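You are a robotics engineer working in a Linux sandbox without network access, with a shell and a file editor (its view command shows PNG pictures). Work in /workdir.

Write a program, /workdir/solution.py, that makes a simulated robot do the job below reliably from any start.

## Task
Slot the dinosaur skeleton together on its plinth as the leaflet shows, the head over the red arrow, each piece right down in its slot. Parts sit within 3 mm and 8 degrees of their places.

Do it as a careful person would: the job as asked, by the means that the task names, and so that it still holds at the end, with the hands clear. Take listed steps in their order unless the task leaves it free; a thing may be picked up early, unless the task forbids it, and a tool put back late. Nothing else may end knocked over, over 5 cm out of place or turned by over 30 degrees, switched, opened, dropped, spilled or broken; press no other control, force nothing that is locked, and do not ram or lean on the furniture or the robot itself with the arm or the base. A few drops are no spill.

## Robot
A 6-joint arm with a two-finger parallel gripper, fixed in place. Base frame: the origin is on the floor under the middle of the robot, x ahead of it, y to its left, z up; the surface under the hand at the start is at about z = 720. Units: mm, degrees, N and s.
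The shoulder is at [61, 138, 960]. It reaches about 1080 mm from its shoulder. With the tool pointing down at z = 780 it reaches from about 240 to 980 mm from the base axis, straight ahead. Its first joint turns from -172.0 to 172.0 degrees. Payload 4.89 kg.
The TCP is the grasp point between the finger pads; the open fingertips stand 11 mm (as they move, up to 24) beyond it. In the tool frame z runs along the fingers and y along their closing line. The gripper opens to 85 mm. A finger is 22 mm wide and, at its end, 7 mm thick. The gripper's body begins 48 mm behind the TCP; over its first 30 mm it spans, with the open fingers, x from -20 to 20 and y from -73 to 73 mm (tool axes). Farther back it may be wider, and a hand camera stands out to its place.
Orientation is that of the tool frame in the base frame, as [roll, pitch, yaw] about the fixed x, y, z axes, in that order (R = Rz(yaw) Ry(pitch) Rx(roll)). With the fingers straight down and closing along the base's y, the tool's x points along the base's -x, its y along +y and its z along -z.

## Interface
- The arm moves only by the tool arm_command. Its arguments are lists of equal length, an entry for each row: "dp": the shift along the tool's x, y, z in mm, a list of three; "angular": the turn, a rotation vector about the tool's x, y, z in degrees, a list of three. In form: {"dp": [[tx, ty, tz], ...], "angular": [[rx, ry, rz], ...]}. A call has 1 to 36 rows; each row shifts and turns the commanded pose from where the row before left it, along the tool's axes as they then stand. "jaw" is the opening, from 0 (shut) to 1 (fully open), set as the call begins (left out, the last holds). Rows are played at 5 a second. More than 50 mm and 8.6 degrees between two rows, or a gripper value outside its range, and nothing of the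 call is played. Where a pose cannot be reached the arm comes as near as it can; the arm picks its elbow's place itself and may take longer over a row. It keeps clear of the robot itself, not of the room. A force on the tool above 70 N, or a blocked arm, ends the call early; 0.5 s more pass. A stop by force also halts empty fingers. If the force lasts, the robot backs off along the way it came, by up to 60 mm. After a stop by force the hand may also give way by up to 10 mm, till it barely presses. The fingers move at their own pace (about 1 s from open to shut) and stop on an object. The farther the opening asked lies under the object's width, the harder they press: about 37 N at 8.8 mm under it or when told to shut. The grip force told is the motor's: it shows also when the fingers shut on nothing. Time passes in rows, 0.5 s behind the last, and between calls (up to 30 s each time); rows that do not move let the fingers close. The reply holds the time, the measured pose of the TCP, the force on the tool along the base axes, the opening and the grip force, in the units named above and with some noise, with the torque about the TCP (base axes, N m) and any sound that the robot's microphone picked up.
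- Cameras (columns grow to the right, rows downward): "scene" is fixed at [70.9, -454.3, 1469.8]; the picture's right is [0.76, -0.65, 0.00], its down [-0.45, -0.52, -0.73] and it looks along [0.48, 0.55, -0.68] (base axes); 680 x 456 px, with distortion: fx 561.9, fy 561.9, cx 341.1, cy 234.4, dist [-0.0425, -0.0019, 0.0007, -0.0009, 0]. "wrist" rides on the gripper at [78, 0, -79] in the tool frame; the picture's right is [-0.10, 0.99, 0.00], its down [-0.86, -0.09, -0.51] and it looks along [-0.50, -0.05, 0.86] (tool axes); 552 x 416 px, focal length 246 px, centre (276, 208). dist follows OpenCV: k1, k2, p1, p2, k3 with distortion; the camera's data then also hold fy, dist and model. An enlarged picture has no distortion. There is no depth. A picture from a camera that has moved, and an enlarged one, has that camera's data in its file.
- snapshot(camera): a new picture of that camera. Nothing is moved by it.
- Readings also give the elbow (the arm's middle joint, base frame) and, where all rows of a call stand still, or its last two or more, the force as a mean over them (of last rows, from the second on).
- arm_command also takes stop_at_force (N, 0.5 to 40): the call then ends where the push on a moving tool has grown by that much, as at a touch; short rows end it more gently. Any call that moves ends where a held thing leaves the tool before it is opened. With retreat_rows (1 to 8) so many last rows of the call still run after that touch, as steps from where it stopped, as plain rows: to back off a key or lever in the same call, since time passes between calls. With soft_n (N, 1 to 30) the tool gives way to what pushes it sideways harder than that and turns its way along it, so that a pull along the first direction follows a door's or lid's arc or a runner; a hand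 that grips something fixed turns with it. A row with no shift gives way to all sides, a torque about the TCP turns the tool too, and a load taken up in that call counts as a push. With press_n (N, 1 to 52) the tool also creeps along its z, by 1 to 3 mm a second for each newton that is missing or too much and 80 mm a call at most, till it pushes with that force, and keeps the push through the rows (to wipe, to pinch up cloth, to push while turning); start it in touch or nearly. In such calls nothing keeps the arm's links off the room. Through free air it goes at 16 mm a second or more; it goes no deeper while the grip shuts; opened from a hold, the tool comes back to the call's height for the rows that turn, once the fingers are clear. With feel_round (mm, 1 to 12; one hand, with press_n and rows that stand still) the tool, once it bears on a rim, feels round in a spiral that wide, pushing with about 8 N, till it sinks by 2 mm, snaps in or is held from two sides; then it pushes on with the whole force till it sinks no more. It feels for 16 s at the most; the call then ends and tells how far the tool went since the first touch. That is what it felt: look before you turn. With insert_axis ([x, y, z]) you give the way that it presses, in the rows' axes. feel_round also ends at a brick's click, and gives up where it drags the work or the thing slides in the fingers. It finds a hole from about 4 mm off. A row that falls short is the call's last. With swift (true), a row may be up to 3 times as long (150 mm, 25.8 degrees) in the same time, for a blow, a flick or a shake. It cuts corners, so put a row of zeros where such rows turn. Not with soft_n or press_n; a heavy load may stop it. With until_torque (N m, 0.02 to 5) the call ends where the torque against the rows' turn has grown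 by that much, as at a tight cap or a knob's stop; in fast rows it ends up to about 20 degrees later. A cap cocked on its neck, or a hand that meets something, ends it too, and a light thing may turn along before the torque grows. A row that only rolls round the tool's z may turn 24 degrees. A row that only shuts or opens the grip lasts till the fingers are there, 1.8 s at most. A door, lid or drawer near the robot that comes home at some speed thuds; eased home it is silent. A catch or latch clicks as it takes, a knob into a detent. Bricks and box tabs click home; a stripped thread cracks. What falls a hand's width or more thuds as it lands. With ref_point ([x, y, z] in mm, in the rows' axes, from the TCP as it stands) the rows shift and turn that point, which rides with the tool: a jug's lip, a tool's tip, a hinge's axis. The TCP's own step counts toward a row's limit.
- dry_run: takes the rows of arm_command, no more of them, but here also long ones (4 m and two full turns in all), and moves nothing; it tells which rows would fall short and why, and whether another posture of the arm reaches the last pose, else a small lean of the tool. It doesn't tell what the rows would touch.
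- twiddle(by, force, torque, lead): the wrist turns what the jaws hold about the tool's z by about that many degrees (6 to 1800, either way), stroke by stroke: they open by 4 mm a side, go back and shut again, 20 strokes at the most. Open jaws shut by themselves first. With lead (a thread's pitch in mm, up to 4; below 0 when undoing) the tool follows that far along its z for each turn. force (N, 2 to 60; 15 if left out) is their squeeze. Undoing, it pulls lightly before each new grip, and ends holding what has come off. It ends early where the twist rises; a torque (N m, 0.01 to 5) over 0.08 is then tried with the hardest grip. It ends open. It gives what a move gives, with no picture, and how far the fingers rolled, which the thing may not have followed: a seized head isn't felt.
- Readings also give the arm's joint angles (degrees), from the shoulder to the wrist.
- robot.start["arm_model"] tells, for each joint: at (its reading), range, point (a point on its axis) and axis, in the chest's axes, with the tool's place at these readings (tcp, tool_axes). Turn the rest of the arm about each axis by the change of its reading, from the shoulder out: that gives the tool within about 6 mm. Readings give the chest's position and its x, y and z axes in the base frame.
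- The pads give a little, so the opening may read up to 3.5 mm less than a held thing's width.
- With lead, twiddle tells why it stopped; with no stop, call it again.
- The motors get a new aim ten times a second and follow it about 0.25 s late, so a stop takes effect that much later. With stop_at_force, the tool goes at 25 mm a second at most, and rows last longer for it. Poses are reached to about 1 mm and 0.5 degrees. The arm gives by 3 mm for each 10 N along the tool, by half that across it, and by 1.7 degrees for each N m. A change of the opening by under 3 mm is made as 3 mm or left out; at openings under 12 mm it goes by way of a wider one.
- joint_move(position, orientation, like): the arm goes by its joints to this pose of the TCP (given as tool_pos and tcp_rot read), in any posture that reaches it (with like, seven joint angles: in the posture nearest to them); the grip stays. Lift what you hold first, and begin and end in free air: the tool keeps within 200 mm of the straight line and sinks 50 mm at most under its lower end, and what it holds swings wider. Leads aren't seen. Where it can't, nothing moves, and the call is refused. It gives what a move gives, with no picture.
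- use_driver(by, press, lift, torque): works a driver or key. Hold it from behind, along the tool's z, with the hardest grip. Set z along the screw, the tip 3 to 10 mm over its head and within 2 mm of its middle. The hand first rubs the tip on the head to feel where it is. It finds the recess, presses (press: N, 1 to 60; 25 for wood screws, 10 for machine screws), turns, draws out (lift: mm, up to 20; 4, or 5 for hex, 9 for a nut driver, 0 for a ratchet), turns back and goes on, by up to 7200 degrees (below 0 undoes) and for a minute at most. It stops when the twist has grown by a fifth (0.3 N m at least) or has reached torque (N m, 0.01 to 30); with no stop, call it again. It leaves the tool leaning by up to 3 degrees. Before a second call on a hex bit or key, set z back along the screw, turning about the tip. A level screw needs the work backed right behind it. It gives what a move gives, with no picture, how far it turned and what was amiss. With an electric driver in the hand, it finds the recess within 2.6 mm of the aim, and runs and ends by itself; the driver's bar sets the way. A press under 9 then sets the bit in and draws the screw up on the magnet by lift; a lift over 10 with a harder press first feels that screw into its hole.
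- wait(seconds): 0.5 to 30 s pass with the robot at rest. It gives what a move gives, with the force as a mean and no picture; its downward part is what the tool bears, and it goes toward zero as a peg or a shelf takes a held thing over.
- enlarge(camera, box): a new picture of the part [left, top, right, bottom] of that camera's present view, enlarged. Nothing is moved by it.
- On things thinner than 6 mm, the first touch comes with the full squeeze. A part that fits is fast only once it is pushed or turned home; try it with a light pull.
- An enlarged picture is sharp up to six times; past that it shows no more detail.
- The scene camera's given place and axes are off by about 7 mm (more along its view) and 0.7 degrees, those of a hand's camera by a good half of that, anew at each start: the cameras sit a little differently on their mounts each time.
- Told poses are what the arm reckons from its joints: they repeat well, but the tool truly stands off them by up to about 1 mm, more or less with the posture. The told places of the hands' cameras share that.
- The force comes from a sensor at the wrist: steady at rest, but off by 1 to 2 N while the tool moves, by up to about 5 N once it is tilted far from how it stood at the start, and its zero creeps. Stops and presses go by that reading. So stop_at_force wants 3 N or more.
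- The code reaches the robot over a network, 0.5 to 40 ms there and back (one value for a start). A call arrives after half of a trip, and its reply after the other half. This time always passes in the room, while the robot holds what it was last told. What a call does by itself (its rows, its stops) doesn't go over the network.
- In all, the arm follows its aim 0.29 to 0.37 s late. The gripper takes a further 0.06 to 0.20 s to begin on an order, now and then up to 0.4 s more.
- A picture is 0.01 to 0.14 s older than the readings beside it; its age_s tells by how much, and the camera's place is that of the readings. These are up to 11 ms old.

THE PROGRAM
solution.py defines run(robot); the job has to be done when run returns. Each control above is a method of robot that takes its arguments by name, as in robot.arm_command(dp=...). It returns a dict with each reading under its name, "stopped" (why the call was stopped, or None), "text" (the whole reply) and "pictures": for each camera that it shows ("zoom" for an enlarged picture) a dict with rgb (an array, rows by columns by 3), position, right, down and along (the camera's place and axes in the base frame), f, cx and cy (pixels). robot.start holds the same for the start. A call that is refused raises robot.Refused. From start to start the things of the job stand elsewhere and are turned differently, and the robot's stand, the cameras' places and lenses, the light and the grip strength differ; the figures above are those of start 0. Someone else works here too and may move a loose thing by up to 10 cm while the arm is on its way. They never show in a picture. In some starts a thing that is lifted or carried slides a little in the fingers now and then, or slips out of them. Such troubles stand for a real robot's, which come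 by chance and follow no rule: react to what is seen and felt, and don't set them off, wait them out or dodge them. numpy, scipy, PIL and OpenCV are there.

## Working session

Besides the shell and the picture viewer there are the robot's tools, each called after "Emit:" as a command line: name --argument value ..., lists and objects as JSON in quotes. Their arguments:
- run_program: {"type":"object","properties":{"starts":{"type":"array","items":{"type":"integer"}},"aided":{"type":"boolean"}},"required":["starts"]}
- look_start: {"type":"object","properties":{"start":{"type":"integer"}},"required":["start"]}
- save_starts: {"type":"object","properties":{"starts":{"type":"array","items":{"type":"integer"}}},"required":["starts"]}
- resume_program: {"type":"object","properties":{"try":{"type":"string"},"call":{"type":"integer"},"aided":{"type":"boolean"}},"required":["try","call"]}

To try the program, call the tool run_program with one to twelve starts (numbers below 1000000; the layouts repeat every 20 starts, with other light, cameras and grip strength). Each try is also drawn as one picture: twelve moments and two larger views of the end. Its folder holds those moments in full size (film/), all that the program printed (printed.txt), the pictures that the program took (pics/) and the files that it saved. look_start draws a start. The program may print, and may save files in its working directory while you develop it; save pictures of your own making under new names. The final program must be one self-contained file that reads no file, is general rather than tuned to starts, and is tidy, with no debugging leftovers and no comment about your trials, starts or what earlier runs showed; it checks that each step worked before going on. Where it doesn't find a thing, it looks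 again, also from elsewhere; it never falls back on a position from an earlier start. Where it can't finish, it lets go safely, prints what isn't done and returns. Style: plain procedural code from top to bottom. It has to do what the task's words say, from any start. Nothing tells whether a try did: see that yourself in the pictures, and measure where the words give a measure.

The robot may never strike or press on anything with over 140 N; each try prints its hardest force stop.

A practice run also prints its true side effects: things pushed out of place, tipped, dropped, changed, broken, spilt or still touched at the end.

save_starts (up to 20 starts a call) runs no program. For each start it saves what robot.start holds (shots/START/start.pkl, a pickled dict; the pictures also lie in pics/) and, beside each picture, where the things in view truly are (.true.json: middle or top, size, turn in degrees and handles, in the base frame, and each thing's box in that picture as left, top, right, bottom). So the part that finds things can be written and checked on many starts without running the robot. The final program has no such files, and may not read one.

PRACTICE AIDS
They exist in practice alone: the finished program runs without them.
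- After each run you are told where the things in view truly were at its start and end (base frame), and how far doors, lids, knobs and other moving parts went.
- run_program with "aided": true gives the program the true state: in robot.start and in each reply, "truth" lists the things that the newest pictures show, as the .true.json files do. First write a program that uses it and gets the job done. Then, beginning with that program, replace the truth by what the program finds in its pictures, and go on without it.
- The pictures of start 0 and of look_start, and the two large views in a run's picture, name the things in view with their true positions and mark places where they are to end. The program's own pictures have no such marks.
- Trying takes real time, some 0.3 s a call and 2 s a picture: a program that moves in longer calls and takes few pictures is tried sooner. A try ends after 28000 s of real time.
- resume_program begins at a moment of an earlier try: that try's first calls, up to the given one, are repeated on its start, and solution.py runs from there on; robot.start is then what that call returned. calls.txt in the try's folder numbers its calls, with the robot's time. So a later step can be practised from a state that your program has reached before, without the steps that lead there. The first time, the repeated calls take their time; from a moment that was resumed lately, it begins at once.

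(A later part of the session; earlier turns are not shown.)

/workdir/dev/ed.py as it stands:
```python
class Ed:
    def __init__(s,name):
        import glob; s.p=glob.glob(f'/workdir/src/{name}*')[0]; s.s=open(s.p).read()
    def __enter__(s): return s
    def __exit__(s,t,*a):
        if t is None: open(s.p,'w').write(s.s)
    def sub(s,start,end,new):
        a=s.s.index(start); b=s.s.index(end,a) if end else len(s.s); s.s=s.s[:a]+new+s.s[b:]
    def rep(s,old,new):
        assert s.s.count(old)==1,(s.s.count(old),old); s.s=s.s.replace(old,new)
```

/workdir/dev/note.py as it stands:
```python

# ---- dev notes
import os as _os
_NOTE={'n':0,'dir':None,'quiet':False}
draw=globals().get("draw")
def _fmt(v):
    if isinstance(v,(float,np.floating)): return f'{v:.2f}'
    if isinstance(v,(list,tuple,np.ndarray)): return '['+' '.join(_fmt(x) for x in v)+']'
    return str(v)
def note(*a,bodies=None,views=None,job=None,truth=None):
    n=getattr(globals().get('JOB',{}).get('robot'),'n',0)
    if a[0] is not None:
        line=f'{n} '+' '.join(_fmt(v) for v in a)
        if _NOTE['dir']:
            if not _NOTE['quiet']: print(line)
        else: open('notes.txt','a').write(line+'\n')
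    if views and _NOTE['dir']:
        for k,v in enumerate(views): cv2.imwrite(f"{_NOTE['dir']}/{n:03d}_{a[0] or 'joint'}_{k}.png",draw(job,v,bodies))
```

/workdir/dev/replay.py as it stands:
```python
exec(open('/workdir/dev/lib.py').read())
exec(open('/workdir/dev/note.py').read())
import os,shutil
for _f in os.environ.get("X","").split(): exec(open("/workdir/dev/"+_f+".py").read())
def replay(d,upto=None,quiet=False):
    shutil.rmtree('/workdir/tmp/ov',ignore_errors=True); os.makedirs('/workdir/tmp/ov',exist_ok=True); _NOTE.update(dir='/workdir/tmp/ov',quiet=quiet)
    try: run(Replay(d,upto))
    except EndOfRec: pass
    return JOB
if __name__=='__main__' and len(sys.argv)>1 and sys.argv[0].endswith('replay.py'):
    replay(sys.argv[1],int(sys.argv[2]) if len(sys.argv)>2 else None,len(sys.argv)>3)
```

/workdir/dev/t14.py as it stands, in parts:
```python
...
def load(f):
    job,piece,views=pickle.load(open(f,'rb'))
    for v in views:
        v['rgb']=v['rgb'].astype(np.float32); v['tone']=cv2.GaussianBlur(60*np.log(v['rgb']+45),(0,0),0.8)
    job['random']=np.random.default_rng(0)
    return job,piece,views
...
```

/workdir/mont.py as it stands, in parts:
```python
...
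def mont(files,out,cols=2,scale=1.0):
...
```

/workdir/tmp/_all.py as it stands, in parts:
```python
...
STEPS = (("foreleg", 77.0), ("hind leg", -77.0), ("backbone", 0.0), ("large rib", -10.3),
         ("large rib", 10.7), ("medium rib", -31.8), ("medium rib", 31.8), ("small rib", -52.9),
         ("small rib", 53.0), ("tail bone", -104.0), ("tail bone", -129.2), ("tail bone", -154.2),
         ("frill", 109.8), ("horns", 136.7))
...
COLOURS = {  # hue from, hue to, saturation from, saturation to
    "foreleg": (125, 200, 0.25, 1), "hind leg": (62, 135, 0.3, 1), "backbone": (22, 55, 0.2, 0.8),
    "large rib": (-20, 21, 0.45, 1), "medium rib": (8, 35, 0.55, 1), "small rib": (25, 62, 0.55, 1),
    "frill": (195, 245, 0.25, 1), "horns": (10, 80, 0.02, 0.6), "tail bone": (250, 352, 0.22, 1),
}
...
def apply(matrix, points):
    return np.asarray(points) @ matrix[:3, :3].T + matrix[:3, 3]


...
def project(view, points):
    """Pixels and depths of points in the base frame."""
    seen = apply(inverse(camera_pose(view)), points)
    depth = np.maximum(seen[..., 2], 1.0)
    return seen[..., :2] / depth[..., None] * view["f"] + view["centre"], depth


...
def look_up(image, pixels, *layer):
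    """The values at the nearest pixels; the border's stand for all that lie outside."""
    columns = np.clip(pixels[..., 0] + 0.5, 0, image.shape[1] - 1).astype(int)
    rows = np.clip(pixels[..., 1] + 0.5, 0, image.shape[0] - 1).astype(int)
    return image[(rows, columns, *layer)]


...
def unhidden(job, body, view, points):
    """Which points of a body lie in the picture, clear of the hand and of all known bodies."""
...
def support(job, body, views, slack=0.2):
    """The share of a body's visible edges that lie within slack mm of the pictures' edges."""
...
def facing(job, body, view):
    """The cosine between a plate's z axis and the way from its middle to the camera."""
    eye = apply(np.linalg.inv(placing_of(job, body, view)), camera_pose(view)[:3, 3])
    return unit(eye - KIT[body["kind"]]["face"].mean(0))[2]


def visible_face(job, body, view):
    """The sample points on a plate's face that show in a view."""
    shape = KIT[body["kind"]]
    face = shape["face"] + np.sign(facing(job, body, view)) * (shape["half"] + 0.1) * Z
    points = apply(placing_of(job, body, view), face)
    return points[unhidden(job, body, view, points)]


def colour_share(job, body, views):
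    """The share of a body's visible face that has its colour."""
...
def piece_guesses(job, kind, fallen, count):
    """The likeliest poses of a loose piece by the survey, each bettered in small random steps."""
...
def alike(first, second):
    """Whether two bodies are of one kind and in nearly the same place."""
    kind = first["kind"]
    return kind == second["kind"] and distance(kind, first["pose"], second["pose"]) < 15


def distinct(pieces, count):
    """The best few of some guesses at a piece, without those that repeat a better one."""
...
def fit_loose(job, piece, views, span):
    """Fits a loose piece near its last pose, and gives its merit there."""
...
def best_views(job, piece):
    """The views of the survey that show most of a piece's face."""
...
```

```bash
cd /workdir && cat > dev/hv.py <<'E'
exec(open('/workdir/dev/replay.py').read())
_NOTE.update(dir=None)
def note(*a,**k): pass
HRUNS=sorted(os.path.basename(os.path.dirname(p)) for p in glob.glob('/workdir/runs/*/data.pkl'))
def fat(v):
    v=dict(v,rgb=cv2.imdecode(v['rgb'],1)); v['tone']=cv2.GaussianBlur(60*np.log(np.float32(v['rgb'])+45),(0,0),0.8); return v
def hload(d):
    job,D,things=pickle.load(open(f'/workdir/runs/{d}/data.pkl','rb'))
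    job['true']=[{'kind':k,'pose':P,'held':False,'merit':1,'thin':vs} for k,P,vs in D['close']]
    return job,D
E
cat > dev/t19.py <<'E'
exec(open('/workdir/dev/hv.py').read())
out=[]
for d in HRUNS:
    job,D=hload(d); job['loose']=job['true']; W=job['work']; line=d[4:]+' '
    ref={}
    for cam,vs in(('wrist',[fat(v) for v in D['whole'][3:6]]),('scene',[fat(v) for v in D['pv'] if v])):
        def col(pts): return np.median(np.vstack([look_up(v['rgb'],project(v,pts[unhidden(job,job['plinth'],v,pts)])[0]) for v in vs]),0)
        ref[cam]=col(apply(W,[(x,y,0.5) for x in(-100,-85,-75,75) for y in range(-120,121,20)])),col(apply(W,[(x,y,21) for x in(-45,0,45) for y in range(-60,61,15)]))
    sv=[fat(v) for v in D['scene'] if v]
    for b in job['true']:
        vs=[fat(v) for v in b['thin']]; m=fit_loose(job,b,vs,4)
        line+=f" {b['kind'][:2]}{100*support(job,b,vs,.5):.0f}"+(f"(c{colour_share(job,b,vs):.2f},m{m:.2f})" if m<support(job,b,vs,.5)-.01 else '')
        for cam,views in(('wrist',vs),('scene',sv)):
            c=[look_up(cv2.GaussianBlur(v['rgb'],(0,0),.8),project(v,visible_face(job,b,v))[0]) for v in views if abs(facing(job,b,v))>.12]
            if c and len(np.vstack(c))>30: out.append((d,cam,b['kind'],*ref[cam],np.vstack(c)))
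    print(line); print('    ',ref)
pickle.dump(out,open('/workdir/tmp/col2.pkl','wb'))
E
python3 dev/t19.py
cat > dev/t20.py <<'E'
import pickle,numpy as np,cv2
np.set_printoptions(precision=2,suppress=True,linewidth=200)
out=pickle.load(open('/workdir/tmp/col2.pkl','rb'))+[o for o in pickle.load(open('/workdir/tmp/col.pkl','rb')) if len(o[5])>60]
out=[o for o in out if np.isfinite(o[3]).all() and np.isfinite(o[4]).all()]
ch=lambda c:np.log(c)-np.log(c).mean()
B=np.mean([ch(o[3]) for o in out],0); P=np.mean([ch(o[4]) for o in out],0); print(np.exp(B),np.exp(P),len({o[0] for o in out}))
for kind in sorted({o[2] for o in out}):
    print(kind)
    for name,wb,wp in(('none',0,0),('board',1,0),('plinth',0,1),('both',.5,.5)):
        H=[];S=[]
        for d,cam,k,b,p,c in out:
            if k!=kind: continue
            g=np.exp(wb*(B-ch(b))+wp*(P-ch(p))); h=cv2.cvtColor(np.float32(np.median(c,0)*g/255)[None,None],cv2.COLOR_RGB2HSV)[0,0]
            H.append((h[0]+60)%360-60 if kind!='tail bone' else h[0]); S.append(h[1])
        print('   %-7s'%name,np.percentile(H,[0,5,50,95,100]).round(),round(float(np.std(H)),1),np.percentile(S,[0,5,50,95,100]))
E
python3 dev/t20.py
```

```text
Traceback (most recent call last):
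  File "/workdir/dev/t19.py", line 11, in <module>
    vs=[fat(v) for v in b['thin']]; m=fit_loose(job,b,vs,4)
                                      ~~~~~~~~~^^^^^^^^^^^^
  File "/workdir/tmp/_all.py", line 1052, in fit_loose
    racked = abs(piece["pose"][2, 2]) < 0.17 and corners_of(job, piece)[:, 2].min() < board + 7
                                                 ~~~~~~~~~~^^^^^^^^^^^^
  File "/workdir/tmp/_all.py", line 658, in corners_of
    return apply(placing_of(job, body, {"tool": tool_pose(job)}), np.c_[outline, 0 * outline[:, 0]])
                                                ~~~~~~~~~^^^^^
  File "/workdir/tmp/_all.py", line 539, in tool_pose
    reading = job["reading"]
              ~~~^^^^^^^^^^^
KeyError: 'reading'
Traceback (most recent call last):
  File "/workdir/dev/t20.py", line 3, in <module>
    out=pickle.load(open('/workdir/tmp/col2.pkl','rb'))+[o for o in pickle.load(open('/workdir/tmp/col.pkl','rb')) if len(o[5])>60]
                    ~~~~^^^^^^^^^^^^^^^^^^^^^^^^^^^^^^
FileNotFoundError: [Errno 2] No such file or directory: '/workdir/tmp/col2.pkl'
```

```bash
cd /workdir && sed -i "s/^    return job,D/    job['reading']={'tcp_rot':[0,0,0],'tool_pos':[0,0,0]}\n    return job,D/" dev/hv.py && python3 dev/t19.py && python3 dev/t20.py
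```

```text
start30  me98 ta95 sm94 la98 ta94 hi98 ba88 sm93 fo96 ho95 me97 fr93 ta95 la97
     {'wrist': (array([59.5, 55. , 53. ]), array([206., 159., 116.])), 'scene': (array([60., 60., 58.]), array([209.5, 174. , 114. ]))}
start113  me95 ta94 sm94 hi97 ta86 la92 ba86 sm94 fo95 ho86 me95 fr87 ta90 la96
     {'wrist': (array([61., 56., 56.]), array([210., 159., 114.])), 'scene': (array([45. , 46.5, 44. ]), array([171., 144.,  90.]))}
start118  me97 ta95 sm95 hi97 ta96(c0.35,m0.86) la97 ba84 sm93 fo98 ho94 me96 fr90 ta95 la97
     {'wrist': (array([64., 62., 60.]), array([194., 160., 107.])), 'scene': (array([53., 56., 51.]), array([175., 146.,  86.]))}
start124  me96 ta96 sm95 hi99 ta96 la97 ba83 sm95 fo97 ho95 me97 fr94 ta95 la96
     {'wrist': (array([43., 45., 39.]), array([156., 139.,  83.])), 'scene': (array([40. , 39. , 35.5]), array([145.5, 121. ,  74. ]))}
start127  me97 ta95 sm96 hi97 ta96 la97 ba83 sm96 fo96 ho95 me97 fr94 ta96 la98
     {'wrist': (array([54., 59., 71.]), array([182., 169., 146.])), 'scene': (array([55., 59., 58.]), array([188. , 169.5, 118. ]))}
start130  me97 ta95 sm95 la98 ta96 hi99 ba83 sm95 fo96 ho93 me97 fr96 ta96 la97
     {'wrist': (array([54., 54., 54.]), array([202., 172., 119.])), 'scene': (array([45., 51., 50.]), array([177. , 174.5, 114. ]))}
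start131  me93 ta93 sm84 hi87 ta94 la93 ba86 sm89 fo92 ho94 me95 fr85 ta94 la94
     {'wrist': (array([61. , 61.5, 56. ]), array([186., 163., 105.])), 'scene': (array([49., 54., 51.]), array([160.5, 145. ,  99.5]))}
start32  me97 ta95 sm97 hi98 ta95 la97 ba92(c0.10,m0.59) sm95 fo98 ho95 me96 fr94 ta96 la97
     {'wrist': (array([48., 50., 49.]), array([194., 173., 107.])), 'scene': (array([50. , 46. , 50.5]), array([209.5, 162.5, 131. ]))}
[0.99 1.01 1.  ] [1.26 1.09 0.73] 21
backbone
   none    [ 20.  29.  34.  46. 107.] 10.4 [0.07 0.34 0.54 0.69 0.76]
   board   [14. 29. 35. 43. 75.] 6.4 [0.06 0.42 0.53 0.69 0.72]
   plinth  [-38.  29.  35.  42.  54.] 8.7 [0.09 0.43 0.54 0.63 0.69]
   both    [-5. 30. 35. 42. 52.] 6.1 [0.07 0.43 0.53 0.67 0.71]
foreleg
   none    [  8.  94. 154. 181. 202.] 30.3 [0.05 0.08 0.45 0.61 0.64]
   board   [ 19.  37. 157. 178. 195.] 38.7 [0.04 0.07 0.46 0.6  0.65]
   plinth  [-44.  74. 154. 194. 245.] 39.4 [0.06 0.09 0.45 0.6  0.71]
   both    [-13.  61. 156. 187. 246.] 37.9 [0.01 0.07 0.45 0.6  0.67]
frill
   none    [  7.  59. 214. 223. 229.] 51.8 [0.04 0.07 0.5  0.63 0.67]
   board   [ 19.  28. 214. 220. 228.] 63.1 [0.03 0.05 0.51 0.6  0.62]
   plinth  [ 25.  57. 214. 223. 230.] 49.6 [0.03 0.06 0.51 0.65 0.69]
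   both    [ 20.  39. 214. 221. 229.] 56.1 [0.01 0.04 0.52 0.63 0.65]
hind leg
   none    [ 37.  76.  88. 105. 106.] 10.4 [0.11 0.41 0.55 0.67 0.71]
   board   [ 39.  80.  89. 100. 104.] 9.9 [0.12 0.42 0.54 0.67 0.71]
   plinth  [ 31.  80.  89. 102. 113.] 11.4 [0.18 0.38 0.54 0.66 0.68]
   both    [ 39.  81.  89.  99. 106.] 10.6 [0.15 0.4  0.54 0.66 0.69]
horns
   none    [ 19.  25.  33.  65. 115.] 17.2 [0.05 0.1  0.38 0.59 0.64]
   board   [17. 24. 32. 42. 51.] 6.5 [0.04 0.08 0.35 0.55 0.67]
   plinth  [ 12.  21.  33.  49. 201.] 27.3 [0.06 0.11 0.37 0.57 0.69]
   both    [ 15.  22.  34.  50. 176.] 23.0 [0.   0.1  0.36 0.56 0.68]
large rib
   none    [ -4.  -2.   9.  46. 203.] 28.0 [0.06 0.1  0.79 0.91 0.97]
   board   [ -7.  -2.   9.  31. 226.] 23.1 [0.03 0.07 0.8  0.91 0.97]
   plinth  [ -5.  -2.   8.  50. 206.] 24.0 [0.04 0.12 0.79 0.92 0.97]
   both    [ -6.  -2.   9.  42. 218.] 24.0 [0.02 0.09 0.79 0.92 0.97]
medium rib
   none    [  6.  13.  22.  44. 141.] 19.7 [0.06 0.1  0.84 0.96 0.99]
   board   [ 3. 14. 21. 31. 60.] 7.8 [0.03 0.09 0.83 0.96 0.99]
   plinth  [-26.  13.  21.  32. 206.] 23.4 [0.04 0.15 0.84 0.96 0.99]
   both    [ -5.  13.  21.  40. 218.] 23.2 [0.02 0.12 0.83 0.96 0.99]
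small rib
   none    [  7.  28.  38.  53. 118.] 12.6 [0.05 0.29 0.83 0.96 0.99]
   board   [13. 27. 37. 46. 68.] 7.0 [0.05 0.31 0.83 0.96 0.98]
   plinth  [-47.  27.  37.  49. 245.] 30.3 [0.06 0.33 0.83 0.95 0.98]
   both    [-15.  28.  38.  47. 244.] 28.0 [0.01 0.32 0.83 0.96 0.98]
tail bone
   none    [  0.   6. 328. 352. 357.] 110.5 [0.06 0.23 0.44 0.6  0.67]
   board   [  1.   7. 329. 356. 359.] 101.4 [0.01 0.18 0.44 0.59 0.65]
   plinth  [  1.   6. 332. 354. 360.] 103.2 [0.08 0.19 0.44 0.59 0.67]
   both    [  3.   6. 330. 354. 359.] 99.4 [0.05 0.17 0.44 0.58 0.65]
```

```bash
cd /workdir && python3 - <<'E'
import pickle,numpy as np,cv2
np.set_printoptions(precision=2,suppress=True,linewidth=200)
out=pickle.load(open('/workdir/tmp/col2.pkl','rb'))
for kind in sorted({o[2] for o in out}):
    l=kind+': '
    for d,cam,k,b,p,c in out:
        if k==kind and cam=='wrist':
            m=np.median(c,0); h=cv2.cvtColor(np.float32([m,m/b*b.mean()])[None]/255,cv2.COLOR_RGB2HSV)[0]
            l+=f" {d[9:]}:{h[0,0]:.0f}>{h[1,0]:.0f},s{h[1,1]:.2f},v{m.max():.0f}"
    print(l)
E
python3 - <<'E'
exec(open('/workdir/dev/hv.py').read())
ims=[]
for d,k in(('052_start32','backbone'),('052_start118','tail bone')):
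    job,D=hload(d)
    for b in job['true']:
        if b['kind']==k: ims+=[fat(v)['rgb'][:,:,::-1] for v in (b['thin'][:1] if k!='backbone' else b['thin'][1:])]
mont(ims,'/workdir/tmp/m.png',3,0.8)
E
```

```text
backbone:  30:36>41,s0.49,v82 113:32>36,s0.62,v87 118:39>41,s0.56,v68 124:33>26,s0.48,v55 127:43>39,s0.61,v82 130:47>47,s0.54,v84 131:38>36,s0.51,v74 32:21>19,s0.52,v82
foreleg:  30:157>165,s0.39,v50 113:154>156,s0.50,v71 118:143>147,s0.49,v48 124:151>168,s0.39,v50 127:168>146,s0.44,v52 130:147>147,s0.37,v57 131:151>160,s0.49,v44 32:164>167,s0.23,v50
frill:  30:186>191,s0.38,v48 113:215>212,s0.50,v64 118:197>200,s0.42,v46 124:208>221,s0.39,v40 127:203>182,s0.30,v66 130:199>199,s0.39,v48 131:207>213,s0.49,v40 32:226>229,s0.44,v47
hind leg:  30:87>94,s0.57,v53 113:83>90,s0.55,v57 118:83>85,s0.60,v39 124:83>82,s0.48,v42 127:91>81,s0.64,v48 130:92>92,s0.55,v55 131:85>86,s0.63,v36 32:76>71,s0.41,v40
horns:  30:34>39,s0.49,v72 113:27>33,s0.38,v78 118:33>34,s0.56,v75 124:28>18,s0.39,v69 127:38>36,s0.53,v65 130:40>40,s0.37,v72 131:32>29,s0.47,v60 32:19>16,s0.43,v66
large rib:  30:17>19,s0.85,v68 30:16>17,s0.81,v96 113:6>6,s0.76,v81 113:4>5,s0.74,v107 118:14>14,s0.88,v64 118:15>15,s0.87,v82 124:6>2,s0.70,v58 124:6>3,s0.68,v72 127:14>15,s0.80,v68 127:13>15,s0.79,v87 130:14>14,s0.76,v55 130:15>15,s0.75,v74 131:359>356,s0.70,v63 131:356>353,s0.71,v82 32:7>6,s0.80,v64 32:6>5,s0.79,v88
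medium rib:  30:25>28,s0.86,v112 30:25>28,s0.85,v98 113:18>19,s0.83,v122 113:18>20,s0.82,v106 118:27>27,s0.90,v112 118:24>24,s0.91,v84 124:19>17,s0.76,v83 124:19>16,s0.76,v77 127:26>25,s0.81,v108 127:25>24,s0.82,v88 130:25>25,s0.79,v87 130:26>26,s0.78,v84 131:14>12,s0.74,v102 131:10>8,s0.72,v100 32:18>17,s0.86,v88 32:16>15,s0.86,v82
small rib:  30:34>37,s0.86,v91 30:42>46,s0.74,v116 113:31>34,s0.86,v91 113:37>41,s0.82,v166 118:36>37,s0.94,v78 118:41>42,s0.86,v104 124:32>29,s0.77,v63 124:36>33,s0.72,v80 127:40>37,s0.82,v96 127:47>43,s0.77,v147 130:37>37,s0.80,v70 130:54>54,s0.62,v86 131:29>28,s0.77,v80 131:35>33,s0.72,v114 32:30>28,s0.86,v71 32:34>32,s0.80,v118
tail bone:  30:342>334,s0.41,v44 30:333>322,s0.36,v44 30:339>330,s0.39,v32 113:355>353,s0.36,v53 113:348>345,s0.41,v44 113:340>335,s0.35,v37 118:335>329,s0.42,v46 118:0>358,s0.47,v37 118:340>335,s0.43,v27 124:338>328,s0.52,v43 124:338>328,s0.53,v45 124:334>324,s0.52,v32 127:322>347,s0.45,v55 127:331>351,s0.48,v53 127:327>349,s0.46,v32 130:347>347,s0.38,v47 130:336>336,s0.34,v44 130:344>344,s0.33,v33 131:350>342,s0.43,v42 131:347>339,s0.45,v43 131:333>323,s0.44,v25 32:338>338,s0.51,v39 32:338>338,s0.52,v38 32:330>331,s0.50,v29
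```

View /workdir/tmp/m.png

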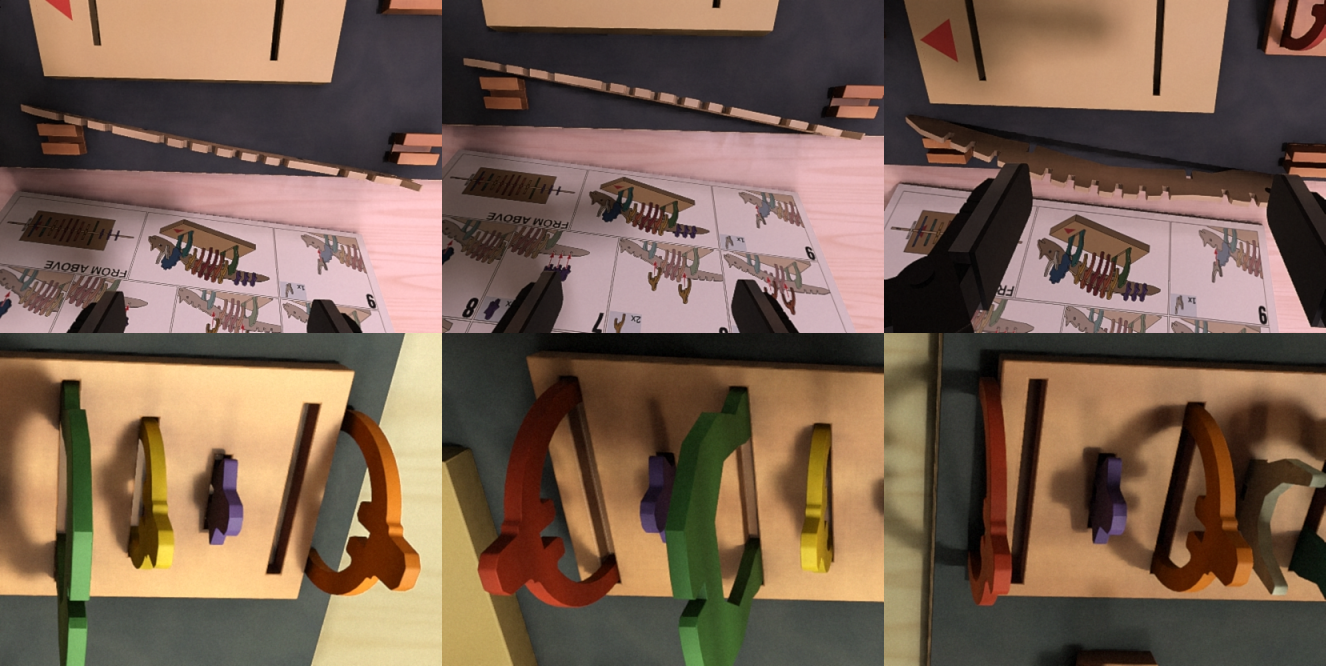

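```bash
cd /workdir && python3 - <<'E'
import sys; sys.path.insert(0,'dev')
from ed import Ed
with Ed('20') as e:
    e.sub('''    "foreleg": (125, 200''','''}
# The grid''','''    "foreleg": (120, 205, 0.17, 1), "hind leg": (60, 135, 0.27, 1), "backbone": (11, 58, 0.2, 0.8),
    "large rib": (-20, 24, 0.45, 1), "medium rib": (3, 36, 0.55, 1), "small rib": (21, 64, 0.5, 1),
    "frill": (177, 250, 0.22, 1), "horns": (6, 80, 0.02, 0.66), "tail bone": (250, 370, 0.22, 0.75),
''')
E
cat > dev/t21.py <<'E'
exec(open('/workdir/dev/hv.py').read())
cv2.setNumThreads(1)
for d in HRUNS[int(sys.argv[1])::2]:
  for var in sys.argv[2:]:
    job,D=hload(d); t=time.process_time()
    job['survey']=[fat(v) for k in var.split('+')+['scene'] for v in D[k] if v]; job['loose']=[]; line=f"{d[9:]:>4} {var:5} f{np.mean([v['f'] for v in job['survey'][:-2]]):.0f}"
    wanted=[k for k,_ in STEPS]
    for kind in COLOURS:
        found=piece_guesses(job,kind,False,10)
        for p in found: p['m1']=p['merit']; p['m2']=fit_loose(job,p,best_views(job,p),5); p['merit']=(p['m1']+p['m2'])/2
        found=distinct(found,10); line+=' '+kind[:2]
        tr=[b for b in job['true'] if b['kind']==kind]
        line+=','.join(next(('%.0f'%(100*p['merit']) for p in found if alike(p,b)),'XX') for b in tr)
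        line+='/%.0f'%(100*max([0]+[p['merit'] for p in found if not any(alike(p,b) for b in tr)]))
        job['loose']+=[p for p in found[:wanted.count(kind)] if p['merit']>.5]
    print(line,'%.0fs'%(time.process_time()-t),flush=True)
E
export OMP_NUM_THREADS=1 OPENBLAS_NUM_THREADS=1; (python3 dev/t21.py 0 whole mid half > tmp/a.txt 2>&1 &  python3 dev/t21.py 1 whole mid half > tmp/b.txt 2>&1; wait); cat tmp/a.txt tmp/b.txt
```

```text
Still running in the background as job /tmp/bash_jobs.1000/612f5b8970f8 (pid 12083).
```

```bash
cd /workdir && cat /tmp/bash_jobs.1000/612f5b8970f8/rc; cat tmp/a.txt tmp/b.txt; wc -l src/*
```

```text
  30 whole f209 fo79/45 hi81/46 baXX/54 la75,61/51 me65,58/46 sm51,71/55 fr61/40 ho64/49 ta58,62,54/39 59s
  30 mid   f320 fo75/43 hi81/44 ba62/49 la80,53/38 me65,XX/47 smXX,70/51 fr60/35 ho51/49 taXX,53,XX/48 60s
  30 half  f430 fo72/39 hi81/41 baXX/54 la79,59/38 me64,66/44 sm46,70/50 fr70/38 ho66/42 ta56,71,73/46 69s
 118 whole f204 fo79/36 hi84/36 ba73/64 la80,58/47 me78,64/49 sm77,59/45 fr71/40 hoXX/57 ta69,59,65/39 57s
 118 mid   f314 fo77/39 hi85/38 ba75/62 la83,62/42 me84,63/39 sm76,58/38 fr71/35 hoXX/56 ta81,71,61/41 56s
 118 half  f431 fo76/43 hi83/36 ba80/59 la85,54/43 me84,71/38 sm75,62/42 fr70/35 hoXX/51 ta86,84,66/41 64s
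 127 whole f231 fo84/45 hi86/45 ba80/62 la88,84/44 me75,78/50 sm70,63/44 fr85/42 ho68/55 ta67,71,69/38 56s
 127 mid   f330 fo75/41 hi83/42 ba77/58 la87,83/43 me73,79/42 sm73,60/45 fr86/47 ho73/52 ta65,64,72/39 57s
 127 half  f448 fo80/36 hi81/40 ba77/60 la88,83/40 me72,77/47 sm71,65/42 fr83/42 hoXX/55 ta69,63,84/33 65s
 113 whole f210 fo84/47 hi81/43 ba68/64 la75,68/54 me75,73/52 sm78,81/49 fr65/35 ho76/53 ta68,69,68/37 57s
 113 mid   f344 fo77/42 hi80/38 ba72/56 la78,66/50 me73,68/47 sm70,74/46 fr60/37 ho79/49 ta66,74,67/39 58s
 113 half  f433 fo77/38 hi74/39 ba69/50 la80,63/50 me74,69/48 sm67,76/43 fr57/34 ho76/50 ta77,77,80/41 68s
 124 whole f229 fo89/41 hi83/41 ba77/60 la88,86/47 me70,83/46 sm64,74/56 fr82/44 ho73/55 ta63,69,67/44 59s
 124 mid   f343 fo87/43 hi75/36 ba78/59 la85,84/55 me69,77/48 sm64,74/53 fr84/39 ho77/53 ta58,70,67/40 58s
 124 half  f466 fo84/39 hi81/36 ba81/60 la83,82/52 me70,75/54 sm63,73/46 fr83/32 ho77/54 ta69,81,78/41 69s
 130 whole f248 fo77/45 hi81/48 ba62/56 la80,XX/44 me73,60/48 sm61,70/52 fr61/38 hoXX/51 taXX,49,54/51 55s
 130 mid   f343 fo75/42 hi80/44 baXX/57 la80,53/39 me73,60/45 sm63,71/52 fr57/39 hoXX/50 ta58,51,57/39 57s
 130 half  f475 fo70/38 hi79/42 baXX/56 la80,50/38 me68,61/45 sm64,70/47 fr52/32 hoXX/53 taXX,65,64/48 62s
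    12 src/00_head.py
    47 src/10_models.py
   245 src/20_geom.py
   231 src/30_vision.py
   125 src/40_robot.py
   131 src/50_calib.py
   367 src/60_find.py
   415 src/70_pick.py
   364 src/80_place.py
   124 src/90_run.py
  2061 totalcat: /tmp/bash_jobs.1000/612f5b8970f8/rc: No such file or directory
```

```bash
cd /workdir && cat src/60_find.py
```

```text
# ---------------------------------------------------------------- finding loose pieces

def hsv_of(view):
    blurred = cv2.GaussianBlur(np.float32(view["rgb"]) / 255, (0, 0), 0.8)
    return cv2.cvtColor(blurred, cv2.COLOR_RGB2HSV).transpose(2, 0, 1)


def colour_mask(view, kind):
    """Where a view has the colour of a kind of piece."""
    if kind not in view:
        hue, saturation, value = hsv_of(view)
        hue_from, hue_to, palest, deepest = COLOURS[kind]
        tinted = (hue - hue_from) % 360 <= hue_to - hue_from
        glaring = (palest < 0.1) & (saturation < 0.1) & (value > 0.85)
        view[kind] = glaring | tinted & (palest <= saturation) & (saturation <= deepest)
    return view[kind]


def facing(job, body, view):
    """The cosine between a plate's z axis and the way from its middle to the camera."""
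    eye = apply(np.linalg.inv(placing_of(job, body, view)), camera_pose(view)[:3, 3])
    return unit(eye - KIT[body["kind"]]["face"].mean(0))[2]


def visible_face(job, body, view):
    """The sample points on a plate's face that show in a view."""
    shape = KIT[body["kind"]]
    face = shape["face"] + np.sign(facing(job, body, view)) * (shape["half"] + 0.1) * Z
    points = apply(placing_of(job, body, view), face)
    return points[unhidden(job, body, view, points)]


def colour_share(job, body, views):
    """The share of a body's visible face that has its colour."""
    hits = [False]
    for view in views:
        pixels = project(view, visible_face(job, body, view))[0]
        hits.extend(look_up(colour_mask(view, body["kind"]), pixels))
    return np.mean(hits)


def survey(job):
    """Pictures the whole board with both cameras."""
    work, views, plinth_views = job["work"], [], []
    job.pop("survey", None)
    stations = list(zip([-20, 45, -60, 45, -60, 45, -60, 45, -20], range(-400, 401, 100)))
    if apply(inverse(work), tool_pose(job)[:3, 3])[1] > 0:
        stations.reverse()
    for across, along in stations:
        travel(job, work @ pointing_down((across, along, 225), 0), settle=2, jaw=1)
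        views.append(look(job, "wrist"))
        if abs(along) == 400:
            far_half = [(x, y, z) for x in (-140, 160) for y in (0, -along) for z in (0, 90)]
            views.append(look(job, "scene", apply(work, far_half)))
            plinth_views.append(look(job, "scene", corners_of(job, job["plinth"]), margin=40))
    job["scene usable"] = job.get("scene usable") or calibrate_scene_camera(job, plinth_views)
    job["survey"] = [view for view in views
                     if view and (job["scene usable"] or view["mount"] is job["mounts"]["wrist"])]


def grid_points(job, height):
    """The grid's points, in the base frame, at a height over the board."""
    layer = GRID_CELL * np.indices((*GRID_SIZE[:2], 1))[..., 0].transpose(1, 2, 0)
    return apply(job["work"], layer + (*GRID_CORNER[:2], height))


def uncovered(job, view):
    """A mask of what the hand and the known pieces leave free of a view."""
    rows, columns = np.indices(np.array(view["rgb"].shape[:2]) // 8 + 1)
    rays = (8 * np.c_[columns.ravel(), rows.ravel()] + 4 - view["centre"]) / view["f"]
    points = apply(camera_pose(view), 3000 * np.c_[rays, np.ones(len(rays))])
    eye = camera_pose(view)[:3, 3]
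    hidden = np.any([hidden_by(shape, placing, points, eye) for shape, placing in view["hand"]], 0)
    pixels = np.dstack(np.indices(view["rgb"].shape[:2])[::-1])
    mask = ~look_up(hidden.reshape(rows.shape), pixels // 8) & in_picture(view, pixels)
    mask = mask.astype(np.uint8)
    for body in job["skeleton"][1:] + job["loose"]:
        shape, placing = KIT[body["kind"]], placing_of(job, body, view)
        for z in np.linspace(-shape["half"], shape["half"], 7):
            outline = project(view, apply(placing, np.insert(shape["outline"], 2, z, 1)))[0]
            cv2.fillPoly(mask, [np.round(outline).astype(np.int32)], 0)
    return mask


def edge_evidence(view):
    """For each pixel, in percent: its nearness to an edge along each of the tangents."""
    if "evidence" not in view:
        rows, columns = np.indices(view["rgb"].shape[:2])
        rays = (np.dstack([columns, rows]) - view["centre"]) / view["f"]
        layers = []
        for tangent in TANGENTS @ camera_pose(view)[:3, :3]:
            x, y = (tangent[:2] - tangent[2] * rays).transpose(2, 0, 1)
            gap = edge_distances(view)[rows, columns, direction_bin(y, -x)] / 5
            layers.append(np.uint8(100 * np.clip(1.3 - gap / 3, 0, 1)))
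        view["evidence"] = np.dstack(layers)
    return view["evidence"]


def chart(job, kind):
    """The survey's mean evidence at each point of the grid, apart from the known pieces.

    There is a channel for the edges along each tangent, and a last one for the colour of this kind.
    """
    masks = [uncovered(job, view) for view in job["survey"]]
    evidence = np.zeros((*GRID_SIZE, len(TANGENTS) + 1), np.uint8)
    for level in range(GRID_SIZE[2]):
        points, total, seen = grid_points(job, GRID_CORNER[2] + level * GRID_CELL), 0, 0
        for view, mask in zip(job["survey"], masks):
            pixels = project(view, points)[0]
            clear = np.float32(look_up(mask, pixels))[..., None]
            coloured = np.uint8(100 * look_up(colour_mask(view, kind), pixels))
            total = total + clear * np.dstack([look_up(edge_evidence(view), pixels), coloured])
            seen = seen + clear
        evidence[:, :, level] = total / (seen + 0.7)
    return evidence


def probes(job, kind, turns):
    """Where, for each turn of a piece, the survey should show its edges and colour, or should not.

    Gives offsets in grid cells from the piece's origin, and the evidence's channels.
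    """
    shape = KIT[kind]
    rim = shape["edges"][shape["edges"][:, 1, 2] == 0]
    rim, face = rim[np.random.default_rng(0).permutation(len(rim))[:90]], shape["face"][:30]
    points = np.vstack([rim[:, 0], face, rim[:30, 0] + 6 * (rim[:30, 2] + rim[:30, 3])])
    channels = np.full((len(turns), len(points)), len(TANGENTS))
    channels[:, :90] = abs(rim[:, 1] @ (TANGENTS @ turns).transpose(0, 2, 1)).argmax(2)
    return points @ turns.transpose(0, 2, 1) * job["scale"] / GRID_CELL, channels


def credit(cells, normals):
    """Discounts guesses off the board, and those seen edge-on, which fit any straight edge."""
    places = cells * GRID_CELL + GRID_CORNER
    to_camera = unit(np.minimum((-80, 0, 300) - places, (20, 0, 300)) * (1, 0, 1))
    openness = abs((to_camera * normals).sum(1))
    off_board = (abs(places[:, :2]) > np.array(BOARD_SIZE) / 2).any(1)
    return np.minimum(0.6 + openness + abs(normals[..., 1]), 1) * (1 - 0.15 * off_board)


def postures(kind, fallen):
    """Turns that a loose piece may have in the work frame: standing, or also lying and leaning."""
    if not fallen:
        yaws = np.arange(0, 360, 0.25) if kind == "backbone" else np.arange(0, 180, 0.5)
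        angles = np.c_[yaws, 0 * yaws + 90, 0 * yaws]
    else:
        random, count = np.random.default_rng(0), 20000
        angles = random.uniform(-180, 180, (count, 3))
        angles[::2, 1] = random.normal(0, 18, count // 2) + random.choice([0, 180], count // 2)
        level = slice(None) if kind == "backbone" else slice(1, None, 4)
        angles[level, 2] *= 0.04
    return Rotation.from_euler("ZXZ", angles, degrees=True).as_matrix()


def rough_guesses(job, evidence, kind, fallen):
    """Tries each posture with a point of the piece's rim on each of the likeliest edge points."""
    strides, seeds = np.array(evidence.strides[:3]), []
    for channel in range(len(TANGENTS)):
        likely = np.int16(evidence[..., channel]) * np.minimum(evidence[..., -1] + 15, 50)
        seeds.append(np.c_[np.unravel_index(likely.argpartition(-4000, None)[-4000:], GRID_SIZE)])
    lowest, highest = (-12, 150) if fallen else (-3, 6)
    found = {}
    for turns in np.array_split(postures(kind, fallen), 20):
        for axes, offsets, channels in zip(turns, *probes(job, kind, turns)):
            anchor = job["random"].integers(90)
            cells = seeds[channels[anchor]]
            foot = (KIT[kind]["outline"] @ axes[2, :2]).min() * job["scale"] + GRID_CORNER[2]
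            foot = foot + (cells[:, 2] - offsets[anchor, 2]) * GRID_CELL
            cells = cells[(foot > lowest) & (foot < highest)]
            steps = np.round(offsets - offsets[anchor]).astype(int) @ strides + channels
            first = evidence.take(cells @ strides + steps[:16, None], mode="wrap").sum(0, np.int16)
            cells = cells[np.argsort(first, kind="stable")[-40:]]
            scores = evidence.take((cells @ strides)[:, None] + steps, mode="wrap") @ PROBE_WEIGHTS
            middles = cells - offsets[anchor] + offsets.mean(0)
            scores *= credit(middles, axes[:, 2])
            for k in np.argsort(-scores)[:2 if fallen else 20]:
                guess = scores[k], axes, cells[k] - offsets[anchor]
                found.setdefault(tuple(middles[k, :2] // 8), []).append(guess)
    best = [guess for group in found.values() for guess in best_first(group)[:6 if fallen else 3]]
    return best_first(best)[:500]


def best_first(entries):
    return sorted(entries, key=lambda entry: -entry[0])


def piece_guesses(job, kind, fallen, count):
    """The likeliest poses of a loose piece by the survey, each bettered in small random steps."""
    evidence, random = chart(job, kind), job["random"]
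    scores, turns, origins = map(np.array, zip(*rough_guesses(job, evidence, kind, fallen)))
    middle = KIT[kind]["face"].mean(0) * job["scale"] / GRID_CELL
    swing = np.array([5, 1, 1] if kind == "backbone" else [5, 5, 5]) * (1 if fallen else Y)
    for size in np.linspace(1, 0.2, 150):
        twists, steps = size * random.normal(size=(2, len(turns), 3))
        tried = turns @ Rotation.from_rotvec(swing * twists, degrees=True).as_matrix()
        moved = origins + (turns - tried) @ middle + steps * (0.6, 0.6, 0.6 * fallen)
        offsets, channels = probes(job, kind, tried)
        cells = np.round(offsets + moved[:, None]).astype(int) @ evidence.strides[:3]
        new = evidence.take(cells + channels, mode="wrap") @ PROBE_WEIGHTS
        new *= credit(moved + tried @ middle, tried[..., 2])
        better = new > scores
        scores[better], turns[better], origins[better] = new[better], tried[better], moved[better]
    places = [job["work"] @ pose(axes, origin * GRID_CELL + GRID_CORNER)
              for axes, origin in zip(turns, origins)]
    return distinct([{"kind": kind, "pose": place, "merit": score / 100, "held": False}
                     for place, score in zip(places, scores)], count)


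def alike(first, second):
    """Whether two bodies are of one kind and in nearly the same place."""
    kind = first["kind"]
    return kind == second["kind"] and distance(kind, first["pose"], second["pose"]) < 15


def distinct(pieces, count):
    """The best few of some guesses at a piece, without those that repeat a better one."""
    kept = []
    for piece in sorted(pieces, key=lambda piece: -piece["merit"]):
        if len(kept) < count and not any(alike(piece, other) for other in kept):
            kept.append(piece)
    return kept


def distance(kind, first, second):
    """How far apart two poses put a piece's outline, at most; its symmetry is allowed for."""
    outline = np.c_[KIT[kind]["outline"], 0 * KIT[kind]["outline"][:, 0]]
    ways = [1] if kind in ("backbone", "plinth") else [1, -1]
    return min(np.linalg.norm(apply(first, outline) - apply(second, outline * (way, 1, 1)),
                              axis=1).max() for way in ways)


def upright(piece):
    return piece["pose"][2, 1] > 0.985


def on_board(job, piece):
    """Whether a loose piece is down on the board or in a rack, rather than on the skeleton."""
    return corners_of(job, piece)[:, 2].min() < job["work"][2, 3] + 30


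def merit_of(job, piece, views):
    """How well a loose piece shows at its pose, from 0 to 1.

    Its edges count for less where it lacks its colour, is seen edge-on or is mostly hidden, and for
    nothing where it can only be a drawing on the leaflet or a piece that is already slotted in.
    """
    across, _, height = apply(inverse(job["work"]), corners_of(job, piece)).min(0)
    if across > LEAFLET_FOOT and height > 10 or any(alike(piece, body) for body in job["skeleton"]):
        return 0.0
    openness = np.median([abs(facing(job, piece, view)) for view in views])
    shown = max(len(visible_edges(job, piece, view)[0]) for view in views)
    factors = (0.55 + colour_share(job, piece, views), 0.6 + 2 * openness,
               3 * shown / len(KIT[piece["kind"]]["edges"]))
    return support(job, piece, views, 0.5) * np.minimum(factors, 1).prod()


def fit_loose(job, piece, views, span):
    """Fits a loose piece near its last pose, and gives its merit there."""
    middle = KIT[piece["kind"]]["face"].mean(0) * job["scale"]
    board, long = job["work"][2, 3], piece["kind"] == "backbone"
    racked = abs(piece["pose"][2, 2]) < 0.17 and corners_of(job, piece)[:, 2].min() < board + 7
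    piece["hidden below"] = board + (RACK_HEIGHT * job["scale"] if racked and not long else -10)
    spans = [span, 2.5, span, 3, 8, 1] if racked and upright(piece) else [span] * 3 + [12, 12, 10]
    spans = np.minimum(spans, [99, 99, 99, 99, 1.5, 1.5] if long else 99)
    align(job, piece, views, spans, middle, count=60 * span ** 2)
    refine(job, [piece], views, [free(piece, 0.7 * spans, middle)])
    return merit_of(job, piece, views)


def fit_rolled(job, piece):
    """Fits a loose piece to its close views, rolled in its plane if need be; gives its merit."""
    middle, fits = KIT[piece["kind"]]["face"].mean(0) * job["scale"], []
    for roll in range(0, 1 if piece["kind"] == "backbone" else 360, 30):
        trial = dict(piece, pose=nudged(piece["pose"], np.array([0, 0, 0, 0, 0, roll]), middle))
        for _ in range(2):
            if not fits or best_first(fits)[0][0] < CLEAR_MERIT:
                fits.append((fit_loose(job, trial, piece["views"], 8), dict(trial)))
    merit, best = best_first(fits)[0]
    piece.update(best)
    return merit


def best_views(job, piece):
    """The views of the survey that show most of a piece's face."""
    ranked = []
    for view in job["survey"]:
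        sharpness = min(view["f"] / project(view, piece["pose"][:3, 3])[1], 1)
        trust = 1 if view["mount"] is job["mounts"]["wrist"] else 0.5
        shown = len(visible_face(job, piece, view)) ** 2 * min(abs(facing(job, piece, view)), 0.5)
        ranked.append((trust * shown * sharpness, view))
    return [view for _, view in best_first(ranked)[:4]]


def loose_pieces(job, kind, fallen, count=30):
    """What the survey shows that may be a loose piece of this kind, the clearest first."""
    found = piece_guesses(job, kind, fallen, 30 if fallen else 10)
    for piece in found:
        piece["merit"] = (piece["merit"] + fit_loose(job, piece, best_views(job, piece), 5)) / 2
    return distinct([piece for piece in found if piece["merit"] > 0.55], count)


def take_stock(job):
    """Surveys the board and notes the standing pieces that are still to be slotted in."""
    survey(job)
    job["loose"] = []
    wanted = [kind for kind, _ in STEPS[len(job["skeleton"]) - 1:]]
    for kind in COLOURS:
        if kind in wanted:
            job["loose"] += loose_pieces(job, kind, False, wanted.count(kind))
    note("stock", len(wanted), [p["kind"][:2] + "%.0f" % (100 * p["merit"]) for p in job["loose"]])  #D


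def without(bodies, piece):
    return [body for body in bodies if body is not piece]


def inspect(job, piece):
    """Measures a loose piece from several sides; False, and it is forgotten, if it is not there."""
    middle, ahead = corners_of(job, piece).mean(0), job["work"][:3, 0]
    middle[2] = clear_height(job)
    side = unit(piece["pose"][:3, 2] * (1, 1, 0)) if upright(piece) else job["work"][:3, 1]
    side = 85 * side * np.copysign(1, side @ (tool_pose(job)[:3, 3] - middle))
    outward = 60 * ahead * np.sign(ahead @ (middle - job["work"][:3, 3]))
    job["loose"] = [other for other in job["loose"] if other["kind"] != piece["kind"]
                    or np.linalg.norm((corners_of(job, other).mean(0) - middle)[:2]) > 20]
    piece["views"] = []
    for offsets in ((side, -side), (outward - 1.8 * side, outward + 1.8 * side)):
        for offset in offsets:
            station = middle + offset - 30 * ahead
            station -= ahead * max(ahead @ (station - job["work"][:3, 3]) - LEAFLET_FOOT - 30, 0)
            travel(job, pointing_down(station, heading(ahead)), settle=2, jaw=1)
            piece["views"] += filter(None, [look(job, "wrist", corners_of(job, piece), margin=20)])
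        merit = fit_rolled(job, piece) if piece["views"] else 0
        if merit < 0.5 or merit > CLEAR_MERIT and upright(piece):
            break
    note("inspect", piece["kind"], piece["merit"], merit, six(inverse(job["work"]) @ piece["pose"]), bodies=[piece], views=piece["views"], job=job)  #D
    if merit > LEAST_MERIT:
        job["loose"].append(piece)
    else:
        del piece["views"]
    return merit > LEAST_MERIT


def find_piece(job, kind, along, lost_at):
    """A loose piece of this kind, measured from close by; one that was lost is sought first."""
    def doubt(piece):
        away = 0 if lost_at is None else np.linalg.norm((piece["pose"][:3, 3] - lost_at)[:2])
        return away / 1000 - piece["merit"]

    for look_again in (lost_at is not None, True, True):
        if look_again:
            hover_over(job, 0)
            locate_plinth(job)
            take_stock(job)
        stock = job["loose"]
        found = [piece for piece in stock if piece["kind"] == kind]
        if look_again:
            job["loose"] = [piece for piece in stock if piece["merit"] > 0.75]
            found += loose_pieces(job, kind, True)
            job["loose"] = stock
            in_slot = seat_of(job, {"kind": kind, "along": along}) @ shift(0, 10, 0)
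            found.append({"kind": kind, "pose": in_slot, "merit": 0.68, "held": False})
        for piece in sorted(found, key=doubt)[:6]:
            if inspect(job, piece):
                piece["along"] = along
                return piece
    return None
```

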